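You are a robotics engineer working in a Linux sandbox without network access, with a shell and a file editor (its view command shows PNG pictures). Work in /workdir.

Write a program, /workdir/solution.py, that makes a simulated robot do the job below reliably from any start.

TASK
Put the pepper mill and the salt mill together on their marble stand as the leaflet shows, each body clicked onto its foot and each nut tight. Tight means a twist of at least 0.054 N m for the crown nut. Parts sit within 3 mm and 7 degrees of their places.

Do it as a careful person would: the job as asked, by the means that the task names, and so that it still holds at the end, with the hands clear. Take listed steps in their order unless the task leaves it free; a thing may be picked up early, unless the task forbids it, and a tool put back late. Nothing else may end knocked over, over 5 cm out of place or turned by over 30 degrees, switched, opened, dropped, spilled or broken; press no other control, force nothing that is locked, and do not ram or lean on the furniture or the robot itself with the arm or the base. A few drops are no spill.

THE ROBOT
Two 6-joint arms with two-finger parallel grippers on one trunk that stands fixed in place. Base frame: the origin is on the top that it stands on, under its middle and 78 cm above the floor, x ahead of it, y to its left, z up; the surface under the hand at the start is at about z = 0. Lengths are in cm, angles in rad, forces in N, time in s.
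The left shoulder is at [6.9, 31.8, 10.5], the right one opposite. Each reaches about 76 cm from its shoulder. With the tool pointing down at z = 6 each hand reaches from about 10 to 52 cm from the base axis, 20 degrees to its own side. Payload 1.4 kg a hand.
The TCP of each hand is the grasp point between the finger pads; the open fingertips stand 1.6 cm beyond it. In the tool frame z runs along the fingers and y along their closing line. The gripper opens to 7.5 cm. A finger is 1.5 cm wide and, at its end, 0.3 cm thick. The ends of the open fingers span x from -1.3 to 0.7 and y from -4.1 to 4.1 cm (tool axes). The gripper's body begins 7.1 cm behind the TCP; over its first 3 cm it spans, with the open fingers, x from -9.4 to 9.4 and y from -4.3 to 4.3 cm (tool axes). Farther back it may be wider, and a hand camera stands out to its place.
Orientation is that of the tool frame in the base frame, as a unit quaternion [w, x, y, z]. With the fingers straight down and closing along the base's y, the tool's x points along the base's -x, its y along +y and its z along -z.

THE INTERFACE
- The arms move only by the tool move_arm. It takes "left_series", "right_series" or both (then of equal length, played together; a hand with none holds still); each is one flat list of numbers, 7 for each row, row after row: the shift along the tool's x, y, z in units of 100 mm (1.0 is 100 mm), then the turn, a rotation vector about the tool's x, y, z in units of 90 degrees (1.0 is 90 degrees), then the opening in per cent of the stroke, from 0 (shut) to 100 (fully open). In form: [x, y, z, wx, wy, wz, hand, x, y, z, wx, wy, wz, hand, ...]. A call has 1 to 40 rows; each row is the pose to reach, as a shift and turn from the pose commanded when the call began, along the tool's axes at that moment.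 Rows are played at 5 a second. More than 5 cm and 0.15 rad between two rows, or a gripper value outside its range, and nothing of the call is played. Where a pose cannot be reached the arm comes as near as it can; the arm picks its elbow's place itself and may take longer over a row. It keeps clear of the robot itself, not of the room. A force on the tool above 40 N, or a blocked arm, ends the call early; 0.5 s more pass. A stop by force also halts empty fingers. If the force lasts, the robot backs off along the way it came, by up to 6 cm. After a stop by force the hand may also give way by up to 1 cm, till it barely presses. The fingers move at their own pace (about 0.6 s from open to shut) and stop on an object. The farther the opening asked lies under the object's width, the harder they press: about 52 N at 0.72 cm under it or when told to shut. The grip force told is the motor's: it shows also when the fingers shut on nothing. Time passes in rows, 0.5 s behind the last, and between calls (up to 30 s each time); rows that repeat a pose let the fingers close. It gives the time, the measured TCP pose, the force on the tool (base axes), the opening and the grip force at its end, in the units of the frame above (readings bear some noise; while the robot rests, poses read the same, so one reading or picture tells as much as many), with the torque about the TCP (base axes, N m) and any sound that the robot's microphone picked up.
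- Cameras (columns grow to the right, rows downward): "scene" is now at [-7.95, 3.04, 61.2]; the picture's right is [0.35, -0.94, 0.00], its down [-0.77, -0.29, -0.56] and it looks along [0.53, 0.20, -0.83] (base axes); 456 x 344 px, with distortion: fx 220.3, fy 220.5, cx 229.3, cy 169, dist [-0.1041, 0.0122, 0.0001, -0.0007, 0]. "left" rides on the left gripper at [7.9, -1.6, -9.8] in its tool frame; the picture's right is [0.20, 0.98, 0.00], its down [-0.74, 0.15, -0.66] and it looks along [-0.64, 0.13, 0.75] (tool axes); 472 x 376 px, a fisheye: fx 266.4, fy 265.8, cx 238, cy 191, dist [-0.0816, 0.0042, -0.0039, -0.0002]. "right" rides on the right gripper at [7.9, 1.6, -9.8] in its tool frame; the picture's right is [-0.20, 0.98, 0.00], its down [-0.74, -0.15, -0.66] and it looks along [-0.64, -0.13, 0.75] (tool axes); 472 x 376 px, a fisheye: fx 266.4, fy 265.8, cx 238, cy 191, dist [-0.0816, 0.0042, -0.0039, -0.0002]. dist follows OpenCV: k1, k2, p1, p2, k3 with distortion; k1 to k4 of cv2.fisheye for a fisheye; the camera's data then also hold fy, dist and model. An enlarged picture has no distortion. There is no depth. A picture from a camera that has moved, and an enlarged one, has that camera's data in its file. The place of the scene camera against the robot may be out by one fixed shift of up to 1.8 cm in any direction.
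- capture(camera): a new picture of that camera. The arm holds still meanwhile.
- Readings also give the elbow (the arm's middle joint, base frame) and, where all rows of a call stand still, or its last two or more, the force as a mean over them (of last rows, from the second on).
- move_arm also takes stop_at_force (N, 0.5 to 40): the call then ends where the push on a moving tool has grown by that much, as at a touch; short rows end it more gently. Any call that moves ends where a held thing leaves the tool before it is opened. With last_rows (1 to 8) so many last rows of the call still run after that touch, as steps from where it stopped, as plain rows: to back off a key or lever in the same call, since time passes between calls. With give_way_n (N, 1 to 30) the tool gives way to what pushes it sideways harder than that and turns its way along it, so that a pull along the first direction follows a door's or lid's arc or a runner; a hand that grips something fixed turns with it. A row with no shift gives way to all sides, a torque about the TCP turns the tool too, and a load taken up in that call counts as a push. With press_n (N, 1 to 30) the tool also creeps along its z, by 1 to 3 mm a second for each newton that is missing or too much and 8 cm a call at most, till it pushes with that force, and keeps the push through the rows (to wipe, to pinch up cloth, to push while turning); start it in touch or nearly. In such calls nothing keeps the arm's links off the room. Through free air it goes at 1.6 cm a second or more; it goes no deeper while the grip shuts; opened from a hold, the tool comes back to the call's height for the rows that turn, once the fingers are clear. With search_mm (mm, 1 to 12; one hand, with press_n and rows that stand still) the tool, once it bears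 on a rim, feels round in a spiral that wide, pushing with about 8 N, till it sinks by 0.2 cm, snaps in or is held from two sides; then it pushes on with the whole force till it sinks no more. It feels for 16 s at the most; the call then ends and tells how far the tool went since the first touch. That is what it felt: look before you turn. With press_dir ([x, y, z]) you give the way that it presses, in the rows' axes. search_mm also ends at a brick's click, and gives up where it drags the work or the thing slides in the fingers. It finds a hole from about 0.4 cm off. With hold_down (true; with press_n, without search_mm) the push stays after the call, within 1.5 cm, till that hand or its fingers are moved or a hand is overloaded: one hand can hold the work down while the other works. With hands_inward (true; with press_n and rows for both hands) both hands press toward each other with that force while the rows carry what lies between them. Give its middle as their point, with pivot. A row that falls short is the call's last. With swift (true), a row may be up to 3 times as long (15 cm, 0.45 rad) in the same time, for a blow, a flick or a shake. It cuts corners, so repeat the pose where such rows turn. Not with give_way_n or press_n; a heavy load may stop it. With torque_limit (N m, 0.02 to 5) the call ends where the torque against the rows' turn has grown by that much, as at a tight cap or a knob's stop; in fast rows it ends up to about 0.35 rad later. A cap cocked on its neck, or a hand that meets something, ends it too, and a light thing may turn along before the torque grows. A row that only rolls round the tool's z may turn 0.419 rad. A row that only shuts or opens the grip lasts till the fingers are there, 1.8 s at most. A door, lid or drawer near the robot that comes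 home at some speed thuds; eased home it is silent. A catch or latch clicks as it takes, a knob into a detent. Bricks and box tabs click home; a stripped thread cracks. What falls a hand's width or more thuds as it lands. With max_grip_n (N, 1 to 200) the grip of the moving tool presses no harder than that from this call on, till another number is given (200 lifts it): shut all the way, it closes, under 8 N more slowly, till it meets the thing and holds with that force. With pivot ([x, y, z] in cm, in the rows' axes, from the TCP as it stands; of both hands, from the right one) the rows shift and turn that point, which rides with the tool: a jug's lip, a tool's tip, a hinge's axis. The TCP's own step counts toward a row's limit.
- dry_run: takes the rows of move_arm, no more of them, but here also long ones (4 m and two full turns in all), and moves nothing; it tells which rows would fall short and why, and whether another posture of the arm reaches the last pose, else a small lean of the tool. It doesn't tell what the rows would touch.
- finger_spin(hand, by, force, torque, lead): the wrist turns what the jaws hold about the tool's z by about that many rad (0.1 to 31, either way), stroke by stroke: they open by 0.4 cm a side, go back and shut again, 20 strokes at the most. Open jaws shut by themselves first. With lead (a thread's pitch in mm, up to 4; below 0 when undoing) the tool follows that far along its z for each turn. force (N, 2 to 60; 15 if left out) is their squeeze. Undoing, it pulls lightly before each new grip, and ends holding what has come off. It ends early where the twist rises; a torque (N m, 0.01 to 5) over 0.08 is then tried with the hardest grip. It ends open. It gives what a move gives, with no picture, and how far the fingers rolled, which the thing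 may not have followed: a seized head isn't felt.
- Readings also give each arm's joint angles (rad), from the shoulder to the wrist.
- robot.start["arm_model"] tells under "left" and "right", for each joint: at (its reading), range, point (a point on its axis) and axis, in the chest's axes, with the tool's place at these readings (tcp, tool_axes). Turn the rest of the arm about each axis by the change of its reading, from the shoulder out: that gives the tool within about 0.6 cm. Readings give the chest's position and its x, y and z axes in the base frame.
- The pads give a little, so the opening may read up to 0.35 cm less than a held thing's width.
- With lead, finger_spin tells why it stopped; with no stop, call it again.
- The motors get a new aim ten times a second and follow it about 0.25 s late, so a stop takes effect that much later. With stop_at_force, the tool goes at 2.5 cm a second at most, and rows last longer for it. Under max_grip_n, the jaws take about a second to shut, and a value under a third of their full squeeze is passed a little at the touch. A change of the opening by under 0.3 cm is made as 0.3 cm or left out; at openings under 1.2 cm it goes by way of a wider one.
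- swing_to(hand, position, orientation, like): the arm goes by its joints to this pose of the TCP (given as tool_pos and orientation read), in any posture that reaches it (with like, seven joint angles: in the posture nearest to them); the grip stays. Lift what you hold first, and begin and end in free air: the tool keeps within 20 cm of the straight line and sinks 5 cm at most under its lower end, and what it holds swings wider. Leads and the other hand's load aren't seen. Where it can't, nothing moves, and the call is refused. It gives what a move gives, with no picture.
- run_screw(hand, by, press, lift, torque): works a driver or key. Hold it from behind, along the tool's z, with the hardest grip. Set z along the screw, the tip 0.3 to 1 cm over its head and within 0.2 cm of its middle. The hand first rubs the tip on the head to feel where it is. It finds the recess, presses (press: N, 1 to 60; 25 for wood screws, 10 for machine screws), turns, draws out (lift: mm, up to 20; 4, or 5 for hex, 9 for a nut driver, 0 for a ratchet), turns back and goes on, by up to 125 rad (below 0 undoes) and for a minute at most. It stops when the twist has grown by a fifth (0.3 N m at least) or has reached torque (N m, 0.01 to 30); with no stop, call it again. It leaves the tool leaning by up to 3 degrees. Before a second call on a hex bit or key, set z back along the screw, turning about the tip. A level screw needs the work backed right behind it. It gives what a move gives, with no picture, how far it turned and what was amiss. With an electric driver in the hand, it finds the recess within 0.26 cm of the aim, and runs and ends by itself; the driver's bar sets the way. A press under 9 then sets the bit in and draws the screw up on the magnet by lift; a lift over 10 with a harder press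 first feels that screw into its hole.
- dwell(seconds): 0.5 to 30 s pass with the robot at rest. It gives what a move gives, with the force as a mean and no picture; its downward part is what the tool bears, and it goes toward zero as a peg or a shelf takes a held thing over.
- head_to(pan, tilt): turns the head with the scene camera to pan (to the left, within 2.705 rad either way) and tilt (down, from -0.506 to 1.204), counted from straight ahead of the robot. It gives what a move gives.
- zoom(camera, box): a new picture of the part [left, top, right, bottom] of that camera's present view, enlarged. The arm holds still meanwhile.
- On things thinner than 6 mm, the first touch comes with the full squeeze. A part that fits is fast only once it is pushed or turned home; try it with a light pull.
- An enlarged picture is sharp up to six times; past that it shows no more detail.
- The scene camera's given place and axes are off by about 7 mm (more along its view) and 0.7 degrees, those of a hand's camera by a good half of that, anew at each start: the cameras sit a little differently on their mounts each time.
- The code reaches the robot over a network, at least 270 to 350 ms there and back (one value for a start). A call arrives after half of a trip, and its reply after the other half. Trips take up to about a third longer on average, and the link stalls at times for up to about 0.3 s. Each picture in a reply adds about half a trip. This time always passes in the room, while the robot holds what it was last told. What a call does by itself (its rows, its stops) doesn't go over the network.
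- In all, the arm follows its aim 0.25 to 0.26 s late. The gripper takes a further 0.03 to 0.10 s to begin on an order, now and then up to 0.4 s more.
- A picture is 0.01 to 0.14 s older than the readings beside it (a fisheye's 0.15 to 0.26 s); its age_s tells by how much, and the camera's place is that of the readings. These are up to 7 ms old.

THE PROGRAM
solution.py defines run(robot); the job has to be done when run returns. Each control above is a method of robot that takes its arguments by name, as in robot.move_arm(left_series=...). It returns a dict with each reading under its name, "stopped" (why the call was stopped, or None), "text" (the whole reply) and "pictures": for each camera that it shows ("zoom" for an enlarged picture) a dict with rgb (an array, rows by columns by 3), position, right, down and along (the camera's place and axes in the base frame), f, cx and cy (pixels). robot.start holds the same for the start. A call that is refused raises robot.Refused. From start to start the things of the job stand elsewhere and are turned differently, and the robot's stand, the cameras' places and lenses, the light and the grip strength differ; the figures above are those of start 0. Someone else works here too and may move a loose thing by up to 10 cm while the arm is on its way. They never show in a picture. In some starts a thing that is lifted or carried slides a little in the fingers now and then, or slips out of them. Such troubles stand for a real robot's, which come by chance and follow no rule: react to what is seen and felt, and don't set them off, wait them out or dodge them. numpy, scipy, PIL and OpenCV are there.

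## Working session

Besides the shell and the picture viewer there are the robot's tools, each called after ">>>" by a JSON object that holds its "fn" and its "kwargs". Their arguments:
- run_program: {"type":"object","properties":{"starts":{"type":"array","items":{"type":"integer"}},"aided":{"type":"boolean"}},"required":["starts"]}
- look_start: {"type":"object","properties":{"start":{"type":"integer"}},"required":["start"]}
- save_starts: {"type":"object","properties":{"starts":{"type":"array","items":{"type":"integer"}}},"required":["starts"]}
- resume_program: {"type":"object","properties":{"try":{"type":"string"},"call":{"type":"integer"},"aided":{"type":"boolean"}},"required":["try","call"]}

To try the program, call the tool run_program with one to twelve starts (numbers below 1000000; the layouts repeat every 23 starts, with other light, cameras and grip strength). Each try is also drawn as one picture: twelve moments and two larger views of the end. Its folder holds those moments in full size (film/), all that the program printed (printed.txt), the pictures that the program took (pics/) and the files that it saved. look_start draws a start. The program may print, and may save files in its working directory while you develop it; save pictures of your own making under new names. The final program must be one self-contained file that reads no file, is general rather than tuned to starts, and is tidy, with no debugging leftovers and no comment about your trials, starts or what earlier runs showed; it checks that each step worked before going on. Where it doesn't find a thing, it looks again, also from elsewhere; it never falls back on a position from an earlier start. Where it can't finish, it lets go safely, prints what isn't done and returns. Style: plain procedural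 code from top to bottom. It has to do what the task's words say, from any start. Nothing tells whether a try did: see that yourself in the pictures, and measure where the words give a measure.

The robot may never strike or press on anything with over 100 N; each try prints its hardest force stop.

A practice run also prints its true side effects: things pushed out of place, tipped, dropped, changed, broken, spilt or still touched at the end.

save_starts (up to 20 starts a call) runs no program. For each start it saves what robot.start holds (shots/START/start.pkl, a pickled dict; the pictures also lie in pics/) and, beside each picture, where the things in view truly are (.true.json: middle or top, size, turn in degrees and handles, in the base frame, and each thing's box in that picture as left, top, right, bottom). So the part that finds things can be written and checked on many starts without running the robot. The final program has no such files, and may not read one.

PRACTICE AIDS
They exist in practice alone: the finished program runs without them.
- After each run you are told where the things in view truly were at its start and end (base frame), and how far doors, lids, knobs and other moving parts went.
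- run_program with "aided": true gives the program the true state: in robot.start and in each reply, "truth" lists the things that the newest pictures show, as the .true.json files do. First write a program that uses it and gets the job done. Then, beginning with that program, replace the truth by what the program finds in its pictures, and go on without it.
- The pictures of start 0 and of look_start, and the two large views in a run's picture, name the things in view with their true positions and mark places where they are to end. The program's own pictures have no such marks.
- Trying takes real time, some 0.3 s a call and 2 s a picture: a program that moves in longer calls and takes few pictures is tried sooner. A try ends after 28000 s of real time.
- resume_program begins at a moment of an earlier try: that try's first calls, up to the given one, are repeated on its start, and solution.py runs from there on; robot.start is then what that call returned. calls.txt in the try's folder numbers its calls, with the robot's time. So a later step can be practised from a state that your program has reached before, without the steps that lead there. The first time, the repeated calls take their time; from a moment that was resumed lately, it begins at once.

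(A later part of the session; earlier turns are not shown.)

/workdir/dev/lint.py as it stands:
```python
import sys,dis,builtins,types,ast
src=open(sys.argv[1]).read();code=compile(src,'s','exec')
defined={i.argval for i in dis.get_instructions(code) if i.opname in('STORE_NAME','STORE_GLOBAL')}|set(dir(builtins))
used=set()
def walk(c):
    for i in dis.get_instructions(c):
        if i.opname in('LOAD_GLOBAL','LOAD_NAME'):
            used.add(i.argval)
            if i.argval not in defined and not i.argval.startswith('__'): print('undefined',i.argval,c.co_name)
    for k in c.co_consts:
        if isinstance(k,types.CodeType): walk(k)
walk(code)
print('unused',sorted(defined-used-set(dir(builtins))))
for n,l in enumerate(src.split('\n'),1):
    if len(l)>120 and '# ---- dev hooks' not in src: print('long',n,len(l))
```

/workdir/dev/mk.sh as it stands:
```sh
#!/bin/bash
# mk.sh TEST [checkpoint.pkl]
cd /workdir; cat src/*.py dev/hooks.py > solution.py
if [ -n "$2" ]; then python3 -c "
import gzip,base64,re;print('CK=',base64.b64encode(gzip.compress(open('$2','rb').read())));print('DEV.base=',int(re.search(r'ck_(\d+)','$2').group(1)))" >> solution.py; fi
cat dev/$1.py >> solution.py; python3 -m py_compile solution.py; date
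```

```bash
cd /workdir && dev/mk.sh t_all; python3 dev/lint.py solution.py; wc -l src/*.py solution.py
```

```text
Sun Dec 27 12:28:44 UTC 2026
undefined CK run
unused []
   159 src/1_base.py
   190 src/2_arm.py
   336 src/3_sight.py
   165 src/4_survey.py
   176 src/5_parts.py
   105 src/6_moves.py
   133 src/7_pick.py
   370 src/8_fit.py
  1734 solution.py
  3368 total
```

```bash
cd /workdir && cat src/1_base.py src/2_arm.py
```

```text
"""Assemble the pepper mill and the salt mill on their marble stand with the left arm.

The arm is calibrated against the stand, every part is found by matching its outline in
the hand camera's pictures, and each one is steered onto its mill by sight.
Lengths are in cm, angles in rad.
"""
from types import SimpleNamespace

import cv2
import numpy as np
from scipy.spatial import ConvexHull
from scipy.spatial.transform import Rotation

UP = np.array([0.0, 0.0, 1.0])
DEG = np.pi / 180

# Sections of the turned parts as (radius, height), anticlockwise.
PROFILE = {
    'foot': [(.65, 0), (2.49, 0), (2.49, 1.3), (1.99, 1.3), (1.99, 1.77), (1.88, 1.9), (1.75, 1.9),
             (1.68, 1.8), (1.68, .4), (.65, .4)],
    'shaft': [(0, 1.2), (1.11, 1.2), (1.13, 1.48), (.7, 2.71), (.3, 2.71), (.3, 12.72),
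              (.28, 12.72), (.28, 13.89), (.18, 14), (0, 14)],
    'ring': [(1.2, 0), (1.5, 0), (1.6, .09), (1.6, 2.51), (1.5, 2.6), (1.3, 2.6), (1.2, 2.49)],
    'spring': [(.49, 0), (.56, 0), (.59, .07), (.59, 2.73), (.56, 2.8), (.49, 2.8), (.46, 2.73), (.46, .07)],
    'body': [(2.05, 0), (2.51, 0), (2.51, 1), (2.47, 1.14), (2.5, 1.6), (2.46, 2.52), (2.19, 4), (2.08, 5.22),
             (2.22, 6.28), (2.43, 7.43), (2.38, 7.9), (2.29, 8.2), (1.79, 8.2), (1.65, 1)],
    'head': [(.35, 0), (1.5, 0), (1.57, .48), (2.06, .59), (2.44, 1.08), (2.54, 1.67), (2.42, 2.27),
             (2.05, 2.83), (1.31, 3.22), (.35, 3.3)],
    'nut': [(0, 0), (.83, 0), (.83, 1.02), (.74, 1.33), (.39, 1.53), (0, 1.6)],
    'cone': [(0, 1.2), (1.11, 1.2), (1.13, 1.48), (.7, 2.71), (0, 2.71)],
    'holder': [(.6, 0), (1.5, 0), (1.5, 1.15), (1.42, 1.25), (.6, 1.25)],
    'rim': [(2.66, 0), (2.88, 0), (2.88, .4), (2.66, .4)],
}
PROFILE = {kind: np.array(points, float) for kind, points in PROFILE.items()}

# The stand's frame lies in the middle of its top, with the labels at -x and pepper at +y.
STAND_HALF = (4.59, 9.0)
STAND_THICK = 2.0
SEAT_Y = {'pepper': 4.8, 'salt': -4.8}
LABEL_X, LABEL_HALF = -3.77, (0.64, 2.66)
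BLOCK_THICK = 3.6

# Sections of a finger in the tool frame: z, x from, x to, inner face, outer face.
FINGER = np.array([(1.6, .68, -.03, 0, .3), (.6, .78, -.81, -.05, .39), (-.6, .81, -1.84, -.02, .57),
                   (-2, .9, -3.14, .07, .92), (-4, 1.05, -4.9, .18, 1.64), (-6, 1.11, -7.65, .2, 2.45)])
FULL_OPENING = 7.5
TIP = np.array([0.33, 0, 1.6])

MILLS = ('pepper', 'salt')
WOODEN = ('body', 'foot', 'head')

S = SimpleNamespace()


class Trouble(Exception):
    """A step could not be done."""


# ---------------------------------------------------------------- geometry

def unit(v):
    return v / (np.linalg.norm(v, axis=-1, keepdims=True) + 1e-12)


def rot(vector):
    return cv2.Rodrigues(np.asarray(vector, float))[0]


def rotvec(R):
    return Rotation.from_matrix(R).as_rotvec()


def squared_up(R):
    U, _, V = np.linalg.svd(R)
    return U @ V


def swing(a, b):
    """The smallest rotation that takes direction a to direction b."""
    axis = np.cross(a, b)
    return rot(unit(axis) * np.arctan2(np.linalg.norm(axis), a @ b))


def tool_axes(heading, tilt):
    """Fingers down, their tips leaning by tilt toward heading; the camera is behind them."""
    return rot(UP * heading) @ rot([0, -tilt, 0]) @ np.diag([-1.0, 1.0, -1.0])


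def thing(kind, pos, R=None, **more):
    return SimpleNamespace(kind=kind, pos=np.array(pos, float), R=np.eye(3) if R is None else R, **more)


def copy(item, **changes):
    return SimpleNamespace(**{**vars(item), **changes})


def name(part):
    return f'the {part.mill} {part.kind}'


def height(kind):
    return PROFILE[kind][:, 1].max()


def radius(kind):
    return PROFILE[kind][:, 0].max()


def on_axis(part, h):
    return part.pos + h * part.R[:, 2]


def lean(part):
    return np.arccos(np.clip(part.R[2, 2], -1, 1))


def yaw_of(item):
    return np.arctan2(item.R[1, 0], item.R[0, 0])


def flat_distance(a, b):
    return np.linalg.norm((np.asarray(a) - b)[..., :2], axis=-1)


def seat(mill):
    return S.stand.pos + SEAT_Y[mill] * S.stand.R[:, 1]


def board_z():
    return S.stand.pos[2] - STAND_THICK


def finger_corners(width, side, grown=0.0):
    """Corners of one finger's sections in the tool frame."""
    return np.array([[(x, side * (width / 2 + y), z + grown)
                      for x, y in ((x0 + grown, y0 - grown), (x0 + grown, y1 + grown),
                                   (x1 - grown, y1 + grown), (x1 - grown, y0 - grown))]
                     for z, x0, x1, y0, y1 in FINGER])


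def box(xs, ys, zs):
    return np.array([(x, y, z) for x in xs for y in ys for z in zs], float)


def hand_pieces(width):
    """Corners of the hand's convex pieces in the tool frame: fingers, palm, wrist, camera stalk, camera."""
    pieces = []
    for side in (1, -1):
        corners = finger_corners(width, side, 0.04)
        pieces += [corners[:3].reshape(-1, 3), corners[2:].reshape(-1, 3)]
    stalk = np.vstack([box([-1.5], (-1.9, -.6), (-13, -14.2)), box([8], (-2.1, -.9), (-10.3, -11.5))])
    return pieces + [box((-9.5, 1.1), (-4.6, 4.6), (-6.3, -10.5)), box((-7.5, -1.3), (-3.1, 3.1), (-10.5, -19)),
                     stalk, box((7.2, 10.2), (-3, 0), (-8.6, -12.2))]


def half_spaces(corners):
    return np.unique(ConvexHull(corners).equations.round(4), axis=0)


# ---------------------------------------------------------------- the arm

JOINTS = [0, 1, 3, 4, 5, 6]
# A joint stays put until its aim is this far away; the elbow also droops a little.
FRICTION = np.array([.0075, .015, .0195, .017, .014, .017])
DROOP = np.array([0, 0, .003, 0, 0, 0])
STIFFNESS = np.array([80, 80, 80, 10, 10, 10])
# Spread of the arm's unknown errors: joint zeros, sag per N m, tool shift and turn, base tilt.
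ERROR_SPREAD = np.array([.04] * 6 + [.004, .008, .012, .012] + [.1] * 3 + [.008] * 3 + [.004] * 2)
LINK_WEIGHT = np.array([14.4, 9.6, 4.6, 3.9, 6.9])


def learn_arm(start):
    model = start['arm_model']['left']
    chest_axes = np.array(start['chest axes'], float).T
    chest = np.array(start['chest position'], float)
    S.arm = SimpleNamespace(
        points=np.array(model['point'])[JOINTS] @ chest_axes.T + chest,
        axes=unit(np.array(model['axis'])[JOINTS] @ chest_axes.T),
        at=np.array(model['at'])[JOINTS], limits=np.array(model['range'])[JOINTS],
        tcp=chest_axes @ model['tcp'] + chest, R=squared_up(chest_axes @ np.array(model['tool_axes']).T))
    S.errors = np.zeros(len(ERROR_SPREAD))
    S.drift = np.zeros(3)
    S.opening = FULL_OPENING
    take_reading(start)
    S.aim = S.q.copy()


def chain(q):
    """Tool place, tool axes, joint points and joint axes of an arm without errors."""
    R, shift, points, axes = np.eye(3), np.zeros(3), [], []
    for point, axis, turn in zip(S.arm.points, S.arm.axes, q - S.arm.at):
        points.append(R @ point + shift)
        axes.append(R @ axis)
        R = R @ rot(axis * turn)
        shift = points[-1] - R @ point
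    return R @ S.arm.tcp + shift, R @ S.arm.R, np.array(points), np.array(axes)


def jacobian(q, point=None):
    P, _, points, axes = chain(q)
    return np.vstack([np.cross(axes, (P if point is None else point) - points).T, axes.T])


def tool_pose(q=None, errors=None):
    """Where the tool truly is at these joint readings. The drift is the error last seen near by."""
    q = S.q if q is None else q
    errors = S.errors if errors is None else errors
    _, R, points, axes = chain(q)
    middles = np.vstack([(points[1:4] + points[2:5]) / 2, points[5], points[5] + 4 * R[:, 2]])
    bent = q + errors[:6]
    for j in range(1, 5):
        arm = LINK_WEIGHT[j - 1:] @ (middles[j - 1:] - points[j]) / 100
        bent[j] += errors[5 + j] * (axes[j, 1] * arm[0] - axes[j, 0] * arm[1])
    P, R = chain(bent)[:2]
    level, base = rot([errors[16], errors[17], 0]), S.arm.points[0]
    return level @ (P + R @ errors[10:13] - base) + base + S.drift, level @ R @ rot(errors[13:16])


def joints_for(P, R, near, pose_of=tool_pose):
    """Joint readings that put the tool at this pose, or None if there are none near by."""
    q = near.copy()
    for _ in range(25):
        p, r = pose_of(q)[:2]
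        miss = np.r_[P - p, rotvec(R @ r.T)]
        if np.abs(miss * [1, 1, 1, 10, 10, 10]).max() < 0.003:
            return q
        step = np.linalg.lstsq(jacobian(q), miss, rcond=1e-5)[0]
        q = q + step * min(1, 0.5 / np.abs(step).max())
    return None


def joint_room(q):
    return -1.0 if q is None else min((q - S.arm.limits[:, 0]).min(), (S.arm.limits[:, 1] - q).min())


def posture_for(P, R):
    """Joint readings for a pose, from the ordinary elbow-up posture."""
    out = P - 15 * R[:, 2] - S.arm.points[0]
    return joints_for(P, R, np.array([np.arctan2(out[1], out[0]) * S.arm.axes[0, 2], -0.1, 1.8, 1.0, 1.57, 0]))


def take_reading(reply):
    """Keep a reply; the finer position reading sharpens the rounded joint angles."""
    q = np.array(reply['left_joint angles'])[JOINTS]
    J = jacobian(q)[:3]
    miss = np.array(reply['left_tool_pos']) - chain(q)[0]
    S.q = q + J.T @ np.linalg.solve(J @ J.T + 100 * np.eye(3), miss)
    S.width, S.squeeze, S.force = reply['left_gripper_width'], reply['left_grip_force'], reply['left_wrist_force']


def reset_aim():
    """Tell the arm to stay where it is, so that its aim is known again."""
    P, R = chain(S.q)[:2]
    x, y, z, w = Rotation.from_matrix(R).as_quat()
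    S.aim = S.q.copy()
    take_reading(S.robot.swing_to(hand='left', position=P.tolist(), orientation=[w, x, y, z]))


def play(aims, openings=None, **options):
    """Send joint aims as rows. Returns what the robot told meanwhile."""
    steps, told = [], ''
    for last, aim, opening in zip([S.aim] + aims, aims, openings or [S.opening] * len(aims)):
        motion = jacobian(aim) @ (aim - last)
        count = int(max(np.linalg.norm(motion[:3]) / 4.7, np.linalg.norm(motion[3:]) / 0.142)) + 1
        steps += [(between, opening) for between in np.linspace(last, aim, count + 1)[1:]]
    for first in range(0, len(steps), 40):
        P0, R0 = chain(S.aim)[:2]
        rows = []
        for aim, opening in steps[first:first + 40]:
            P, R = chain(aim)[:2]
            rows += [*(R0.T @ (P - P0) / 10), *(rotvec(R0.T @ R) / (90 * DEG)),
                     np.clip(100 * opening / FULL_OPENING, 0, 100)]
        reply = S.robot.move_arm(left_series=[float(v) for v in rows], **options)
        S.aim, S.opening = aim.copy(), opening
        take_reading(reply)
        told += reply['text']
        if reply['stopped']:
            reset_aim()
            raise Trouble(f"the arm was stopped: {reply['stopped']}")
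        if S.held and not gripped(S.held):
            raise Trouble(f'{name(S.held)} has slipped out of the fingers')
    return told


def aims_along(postures):
    """Aims that lead each joint by its friction, so that it follows these postures."""
    lead = np.clip((S.aim - S.q + DROOP) / FRICTION, -1, 1)
    aims, last = [], S.q
    for q in postures:
        lead = np.clip(lead + (q - last) / 0.001, -1, 1)
        aims.append(np.clip(q + lead * FRICTION - DROOP, S.arm.limits[:, 0] + 1e-3, S.arm.limits[:, 1] - 1e-3))
        last = q
    return aims


def eased(shift, turn, step, turn_step=0.115):
    """Shares of a way, one for each row, that start and end gently."""
    count = int(np.ceil(1.5 * max(np.linalg.norm(shift) / step, np.linalg.norm(turn) / turn_step))) + 1
    u = np.arange(1, count + 1) / count
    return u * u * (3 - 2 * u)


def postures_along(q, poses, step, about=np.zeros(3), turn_step=0.115):
    """Postures from q through the poses, such that the point `about` (tool frame) moves in straight lines."""
    (P0, R0), postures = tool_pose(q), []
    for P1, R1 in poses:
        a, b, turn = P0 + R0 @ about, P1 + R1 @ about, rotvec(R1 @ R0.T)
        for u in eased(P1 - P0, turn, step, turn_step):
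            R = rot(turn * u) @ R0
            q = joints_for(a + u * (b - a) - R @ about, R, q)
            if joint_room(q) < -0.03:
                raise Trouble('a pose is out of reach')
            postures.append(q)
        P0, R0 = P1, R1
    return postures


def postures_between(a, b):
    """Postures on the way that the joints take most simply, which curves round the arm's base."""
    motion = jacobian((a + b) / 2) @ (b - a)
    return [a + u * (b - a) for u in eased(motion[:3], motion[3:], 3.5, 0.14)]


def reachable_posture(P, R):
    q = posture_for(P, R)
    if joint_room(q) < -0.03:
        raise Trouble('a pose is out of reach')
    return q


def move(*poses, step=3.0):
    play(aims_along(postures_along(S.q, poses, step)))


def glide(P, R):
    """Go from one pose high over the table to another."""
    play(aims_along(postures_between(S.q, reachable_posture(P, R))))


def set_jaws(opening, **options):
    """Open or shut the jaws with the joints resting in the middle of their friction."""
    rest = S.q - DROOP
    play([rest] * 3, [S.opening, opening, opening], **options)
    for _ in range(3):
        if abs(S.width - opening) < 0.3 or (S.width > opening and S.squeeze > 2):
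            break
        play([rest] * 2)
```

```bash
cd /workdir && cat src/3_sight.py
```

```text
# ---------------------------------------------------------------- pictures

def camera_of(picture):
    image = np.sqrt(picture['rgb'].astype(np.float32) / 255 + 0.02)
    return SimpleNamespace(
        pos=np.array(picture['position'], float),
        R=squared_up(np.c_[picture['right'], picture['down'], picture['along']]),
        focal=np.array([picture['f'], picture.get('fy', picture['f'])]),
        centre=np.array([picture['cx'], picture['cy']]), size=np.array(image.shape[1::-1]),
        model=picture.get('model'), dist=picture.get('dist'),
        rgb=picture['rgb'], image=cv2.GaussianBlur(image, (0, 0), 0.7), fields={}, blinds=[])


def project(cam, X):
    v = (X - cam.pos) @ cam.R
    xy = v[..., :2] / np.maximum(v[..., 2:], 1e-3)
    if cam.model:
        r = np.linalg.norm(xy, axis=-1, keepdims=True) + 1e-9
        bent = np.arctan(r) if cam.model == 'fisheye' else r
        xy = xy * bent / r * (1 + cam.dist[0] * bent ** 2 + cam.dist[1] * bent ** 4)
    return xy * cam.focal + cam.centre


def in_frame(cam, pixels, border=3):
    return ((pixels > border) & (pixels < cam.size - 1 - border)).all(-1)


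def ray_axes(cam, point):
    """The camera's axes, turned to look straight at a point."""
    return swing(cam.R[:, 2], unit(point - cam.pos)) @ cam.R


def hand_camera_pose(q=None, errors=None):
    P, R = tool_pose(q, errors)
    return P + R @ S.mount.pos, R @ S.mount.R


def blinds_for(camera):
    """Half-spaces, in a camera's frame, of the convex pieces of the arm that hide things from it."""
    lens, (P, R) = S.lens[camera], tool_pose()
    pieces = [piece @ R.T + P for piece in hand_pieces(S.width)]
    if camera == 'left':
        pieces = pieces[:5]
    else:
        joints, cube = chain(S.q)[2][1:], box(*[(-3.2, 3.2)] * 3)
        pieces += [np.vstack([a + cube, b + cube]) for a, b in zip(joints, joints[1:])]
    return [half_spaces((piece - lens.pos) @ lens.R) for piece in pieces]


def look(points, margin, camera='left'):
    """An enlarged picture that shows these points with a margin (cm) round them."""
    lens = S.lens[camera]
    if camera == 'left':
        lens.pos, lens.R = hand_camera_pose()
    points = np.atleast_2d(points)
    pixels = project(lens, points)
    border = margin * lens.focal[0] / np.linalg.norm(points - lens.pos, axis=1)[:, None]
    low, high = (pixels - border).min(0), (pixels + border).max(0)
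    shape = lens.size if camera == 'scene' else np.full(2, lens.size[1])
    half = shape / 2 * np.clip(((high - low) / shape).max(), 1 / 6.5, 0.99)
    middle = np.clip((low + high) / 2, half, lens.size - half)
    reply = S.robot.zoom(camera=camera, box=[int(v) for v in np.r_[middle - half, middle + half]])
    cam = camera_of(reply['pictures']['zoom'])
    cam.pos, cam.R, cam.blinds = lens.pos.copy(), lens.R.copy(), blinds_for(camera)
    return cam


def sample(image, pixels):
    pixels = pixels.astype(np.float32)
    return cv2.remap(image, pixels[..., 0], pixels[..., 1], cv2.INTER_LINEAR, borderMode=cv2.BORDER_REPLICATE)


# ---------------------------------------------------------------- outlines

def line(a, b, step):
    """Points along a straight edge, each with its direction and how far it may be smoothed."""
    a, b = np.array(a, float), np.array(b, float)
    count = int(np.ceil(np.linalg.norm(b - a) / step))
    u = (np.arange(count)[:, None] + 0.5) / count
    return np.c_[a + u * (b - a), np.tile(unit(b - a), (count, 1)), np.full(count, 0.26)]


def arc(r, z, angle):
    """Edge points on a level circle round the axis."""
    c, s = np.cos(angle), np.sin(angle)
    return np.c_[r * c, r * s, z + 0 * c, -s, c, 0 * c, 0 * c]


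def turned_outline(profile, eye, step):
    """Silhouette and sharp rims of a turned part, in its own frame."""
    far, bearing = np.hypot(eye[0], eye[1]), np.arctan2(eye[1], eye[0])
    sides = np.roll(profile, -1, 0) - profile
    normals = unit(np.c_[sides[:, 1], -sides[:, 0]])
    edges = []
    for i, (r, z) in enumerate(profile):
        count = int(2 * np.pi * r / step)
        angle = (np.arange(count) + 0.5) * 2 * np.pi / max(count, 1)
        before, after = (n[0] * (far * np.cos(angle) - r) + n[1] * (eye[2] - z) > 0 for n in normals[[i - 1, i]])
        sharp = normals[i - 1] @ normals[i] < 0.6
        edges.append(arc(r, z, angle[(before ^ after) | (before & after & sharp)] + bearing))
        if normals[i, 0] > 0.01:
            grazing = (r - normals[i, 1] * (eye[2] - z) / normals[i, 0]) / far
            if abs(grazing) < 1:
                r1, z1 = profile[i] + sides[i]
                for a in bearing + np.arccos(grazing) * np.array([1, -1]):
                    c, s = np.cos(a), np.sin(a)
                    edges.append(line((r * c, r * s, z), (r1 * c, r1 * s, z1), step))
    return np.vstack(edges)


def spring_outline(eye, step, coils, held):
    """A spring's edges. With coils, also their run over its near side and, marked -1, their absence below it.

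    The upper end of a held spring is left out, for it is easily mistaken for a coil.
    """
    edges = turned_outline(PROFILE['spring'], eye, 0.08 if coils else step)
    if not coils:
        return edges[edges[:, 2] < (2.5 if held else 3)]
    angle = np.arctan2(eye[1], eye[0]) + np.linspace(-1.15, 1.15, 7)
    runs = [arc(radius('spring'), z, angle) for z in np.linspace(0.05, height('spring') - 0.05, 24)]
    gaps = [arc(radius('spring'), z, angle) - np.eye(7)[6] for z in np.linspace(-0.1, -0.3, 6)]
    return np.vstack([edges] + runs + gaps)


def stand_outline(eye, step):
    (hx, hy), (lx, ly), edges = STAND_HALF, LABEL_HALF, []
    for side, y in zip((1, -1), SEAT_Y.values()):
        z = -STAND_THICK * (side * eye[0] > hx)
        edges.append(line((side * hx, -hy, z), (side * hx, hy, z), step))
        z = -STAND_THICK * (side * eye[1] > hy)
        edges.append(line((-hx, side * hy, z), (hx, side * hy, z), step))
        for k in (1, -1):
            edges.append(line((LABEL_X + k * lx, y - ly + .5, 0), (LABEL_X + k * lx, y + ly - .5, 0), step))
            edges.append(line((LABEL_X - .2, y + k * ly, 0), (LABEL_X + .2, y + k * ly, 0), step))
        angle = np.arange(0, 2 * np.pi, step / radius('rim'))
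        near = np.cos(angle) * eye[0] + np.sin(angle) * (eye[1] - y) > 0
        for r, raised in ((PROFILE['rim'][0, 0], near), (radius('rim'), ~near)):
            edges.append(arc(r, height('rim') * raised, angle) + y * np.eye(7)[1])
    return np.vstack(edges)


def fingers_outline(width, eye, step):
    edges = []
    for side in (1, -1):
        corners = finger_corners(width, side)
        for level, (a, b) in enumerate(zip(corners[:-2], corners[1:-1])):
            normals = np.cross(np.roll(a, -1, 0) - a, b - a)
            normals *= np.sign(((a - a.mean(0)) * normals).sum(1))[:, None]
            facing = ((eye - a) * normals).sum(1) > 0
            edges += [line(a[k], b[k], step) for k in range(4) if facing[k] != facing[k - 1]]
            edges += [line(a[k], a[(k + 1) % 4], step / 2) for k in range(4) if facing[k] and level == 0]
    return np.vstack(edges)


def hidden_by_turned(part, X, eye):
    """Which points a turned part hides from the eye."""
    start, way = (X - part.pos) @ part.R, unit(eye - X) @ part.R
    a = PROFILE[part.kind] - [0.015, 0]
    side = np.roll(a, -1, 0) - a
    rise = np.where(np.abs(side[:, 1]) < 1e-3, 1e-3, side[:, 1])
    slope = side[:, 0] / rise
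    r0, dr = a[:, 0] + slope * (start[:, 2:] - a[:, 1]), slope * way[:, 2:]
    A = (way[:, :2] ** 2).sum(1, keepdims=True) - dr ** 2
    B = (way[:, :2] * start[:, :2]).sum(1, keepdims=True) - r0 * dr
    disc = B ** 2 - A * ((start[:, :2] ** 2).sum(1, keepdims=True) - r0 ** 2)
    hidden = np.zeros(len(X), bool)
    for sign in (1, -1):
        t = (-B + sign * np.sqrt(np.maximum(disc, 0))) / (A + 1e-12)
        u = (start[:, 2:] + t * way[:, 2:] - a[:, 1]) / rise
        hidden |= ((disc > 0) & (t > 0.08) & (u >= 0) & (u <= 1)).any(1)
    return hidden


def hidden_by_hand(cam, X):
    V, hidden = (X - cam.pos) @ cam.R, np.zeros(len(X), bool)
    for planes in cam.blinds:
        away = V @ planes[:, :3].T
        t = -planes[:, 3] / (away + 1e-12)
        hidden |= np.where(away < 0, t, 0).max(1).clip(0) < np.where(away >= 0, t, 1).min(1).clip(None, 1)
    return hidden


def outline(cam, item, others=(), spacing=4.0, clipped=True, coils=False):
    """Rows of (point, direction, smoothing length) for the edges of a thing that the camera sees."""
    eye = (cam.pos - item.pos) @ item.R
    step = spacing * np.linalg.norm(eye) / cam.focal[0]
    if item.kind == 'stand':
        edges = stand_outline(eye, step)
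    elif item.kind == 'fingers':
        edges = fingers_outline(item.width, eye, step)
    elif item.kind == 'spring':
        edges = spring_outline(eye, step, coils, getattr(item, 'held', False))
    else:
        edges = turned_outline(PROFILE[item.kind], eye, step)
    edges = np.c_[edges[:, :3] @ item.R.T + item.pos, edges[:, 3:6] @ item.R.T, edges[:, 6]]
    if clipped:
        edges = edges[in_frame(cam, project(cam, edges[:, :3]))]
        if item.kind != 'fingers':
            edges = edges[~hidden_by_hand(cam, edges[:, :3])]
    sight = unit(on_axis(item, 1) - cam.pos)
    for other in [item] + [o for o in others if o is not item]:
        if other.kind in PROFILE and (item.kind == 'stand' or np.linalg.norm(
                np.cross(on_axis(other, height(other.kind) / 2) - cam.pos, sight)) < 5 + height(other.kind) + (
                height(item.kind) if item.kind in PROFILE else 0)):
            edges = edges[~hidden_by_turned(other, edges[:, :3], cam.pos)]
    return edges


def in_picture(cam, edges):
    """Pixels of edge points and the unit normals of the edges there."""
    pixels = project(cam, edges[:, :3])
    along = unit(project(cam, edges[:, :3] + 0.01 * edges[:, 3:6]) - pixels)
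    return pixels, np.c_[-along[:, 1], along[:, 0]]


# ---------------------------------------------------------------- matching

def edge_field(cam, blur):
    """Direction of the edges at this scale as a doubled angle, fading out where they are faint."""
    blur = 1.4 ** np.round(np.log(max(blur, 1.0)) / np.log(1.4))
    if blur not in cam.fields:
        soft = cv2.GaussianBlur(cam.image, (0, 0), blur) * (blur * 2.5 / 8)
        gx, gy = cv2.Sobel(soft, -1, 1, 0), cv2.Sobel(soft, -1, 0, 1)
        xx, xy, yy = (gx * gx).sum(2), (gx * gy).sum(2), (gy * gy).sum(2)
        cam.fields[blur] = (np.dstack([xx - yy, 2 * xy]) / (xx + yy + 0.05 ** 2)[..., None]).astype(np.float32)
    return cam.fields[blur]


def match(cam, edges, shifts, grain):
    """How well the edges agree with the picture for each shift; grain is the shifts' spacing."""
    if len(edges) < 8:
        return np.zeros(len(shifts))
    edges = edges[np.linspace(0, len(edges) - 1, min(len(edges), 160)).astype(int)]
    nx, ny = in_picture(cam, edges)[1].T
    field = edge_field(cam, 0.4 * grain * cam.focal[0] / np.linalg.norm(edges[:, :3].mean(0) - cam.pos))
    pixels = project(cam, edges[None, :, :3] + shifts[:, None])
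    found = sample(field, pixels)
    agree = np.maximum(found[..., 0] * (nx * nx - ny * ny) + found[..., 1] * 2 * nx * ny, 0) ** 2
    return (agree * in_frame(cam, pixels) * np.where(edges[:, 6] < 0, -1, 1)).mean(1)


def grid(reach, grain, depth=0.0, layer=1.0):
    """Points of a level grid, or of several such layers."""
    u, w = (np.arange(-round(span / step), round(span / step) + 1) * step
            for span, step in ((reach, grain), (depth, layer)))
    return np.stack(np.meshgrid(u, u, w), -1).reshape(-1, 3)


def best_shift(cams, items, others, reach, axes, depth=0.0):
    """The shift at which the items' outlines match best, and how well they do.

    It is sought within `reach` along the first two axes and within `depth` along the third.
    """
    others = items + [o for o in others if not any(o is item for item in items)]
    outlines = [np.vstack([outline(cam, item, others, 2.5, coils=True) for item in items]) for cam in cams]
    weights = np.array([min(len(edges), 60) for edges in outlines]) + 1e-6
    shift, grain, layer = np.zeros(3), max(reach / 12, 0.05), max(depth / 6, 0.1)
    for steps in (grid(reach, grain, depth, layer), grid(1.4 * grain, grain / 3, min(depth, 2 * layer), layer / 3)):
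        shifts = shift + steps
        scores = weights @ [match(cam, edges, shifts @ axes.T, grain) for cam, edges in zip(cams, outlines)]
        scores *= 1 - 0.1 * ((shifts / [reach, reach, depth + 1e-6]) ** 2).sum(1)
        shift, grain = shifts[scores.argmax()], grain / 3
    return axes @ shift, scores.max() / weights.sum()


def snap(cams, item, others, reach, axes=np.eye(3), depth=0.0):
    shift, score = best_shift(cams, [item], others, reach, axes, depth)
    item.pos = item.pos + shift
    return score


def nearest_edges(cam, edges, width):
    """For each edge point: the offset along its normal to a strong edge near by, and its strength."""
    pixels, normals = in_picture(cam, edges)
    span = np.maximum(3, edges[:, 6] * cam.focal[0] / np.linalg.norm(edges[:, :3] - cam.pos, axis=1))
    along = normals[:, ::-1] * [1, -1] * span[:, None]
    steps = np.arange(-width - 1, width + 1.01, 0.5)
    across = pixels[:, None] + steps[:, None] * normals[:, None]
    strip = sum(sample(cam.image, across + k * along[:, None]) for k in np.arange(-3, 4) / 7) / 7
    slope = np.linalg.norm(strip[:, 2:] - strip[:, :-2], axis=2)
    left, middle, right = slope[:, :-2], slope[:, 1:-1], slope[:, 2:]
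    merit = ((middle > left) & (middle >= right)) * np.minimum(middle, 0.1) * np.exp(-1.4 * (steps[2:-2] / width) ** 2)
    best = np.arange(len(edges)), merit.argmax(1)
    curve = np.minimum(left[best] - 2 * middle[best] + right[best], -1e-6)
    offset = steps[2:-2][best[1]] + np.clip(0.25 * (left[best] - right[best]) / curve, -0.5, 0.5)
    return normals, offset, np.clip(middle[best] / 0.03, 0, 1) * (merit[best] > 0)


def slack(movers, about, shift=0.0, turn=0.0, axes=np.eye(3)):
    """How far things or cameras may be, together, from their supposed pose: along and about the axes."""
    basis = np.zeros((6, 6))
    basis[:3, :3], basis[3:, 3:] = axes * shift, axes * turn
    return movers, np.array(about), basis


def refine(cams, items, slacks, others=(), widths=(0.25, 0.15, 0.1, 0.05, 0.03)):
    """Move what has slack until the outlines of the items lie on picture edges, sought within the widths.

    Each item gets `support`, the share of its outline that is confirmed. Returns the first slack's covariance.
    """
    others = list(items) + [o for o in others if not any(o is item for item in items)]
    spent = np.zeros(6 * len(slacks))
    for reach in widths:
        found = [np.zeros((0, len(spent) + 4))]
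        for cam in cams:
            width = np.clip(reach * cam.focal[0] / np.linalg.norm(items[0].pos - cam.pos), 2.5, 14)
            for number, item in enumerate(items):
                edges = outline(cam, item, others, 4.0 if cam is cams[0] else 2.0)
                if not len(edges):
                    continue
                normals, offset, strength = nearest_edges(cam, edges, width)
                X = edges[:, :3]
                pull = np.stack([((project(cam, X + 1e-3 * e) - project(cam, X)) * normals).sum(1) / 1e-3
                                 for e in np.eye(3)], 1)
                found.append(np.column_stack(
                    [sum((mover is item) - (mover is cam) for mover in movers)
                     * np.c_[pull, np.cross(X - about, pull)] @ basis for movers, about, basis in slacks]
                    + [offset, strength, np.tile([max(0.8, 0.35 * width), number], (len(X), 1))]))
        found, change = np.vstack(found), np.zeros(len(spent))
        J, (offset, strength, scale, owner) = found[:, :-4], found[:, -4:].T
        for _ in range(8):
            weight = strength / (1 + ((offset - J @ change) / scale) ** 2) ** 2 / (3 * scale) ** 2
            information = J.T @ (J * weight[:, None]) + np.eye(len(spent))
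            change = np.linalg.solve(information, J.T @ (weight * offset) - spent)
        spent += change
        for (movers, about, basis), amounts in zip(slacks, change.reshape(-1, 6)):
            shift, turn = (basis @ amounts)[:3], rot((basis @ amounts)[3:])
            for mover in movers:
                mover.pos, mover.R = about + turn @ (mover.pos - about) + shift, turn @ mover.R
    confirmed = strength * (np.abs(offset - J @ change) < 1.8 * scale)
    for number, item in enumerate(items):
        item.support = confirmed[owner == number].sum() / max((owner == number).sum(), 20)
    basis = slacks[0][2]
    return basis @ np.linalg.inv(information)[:6, :6] @ basis.T
```

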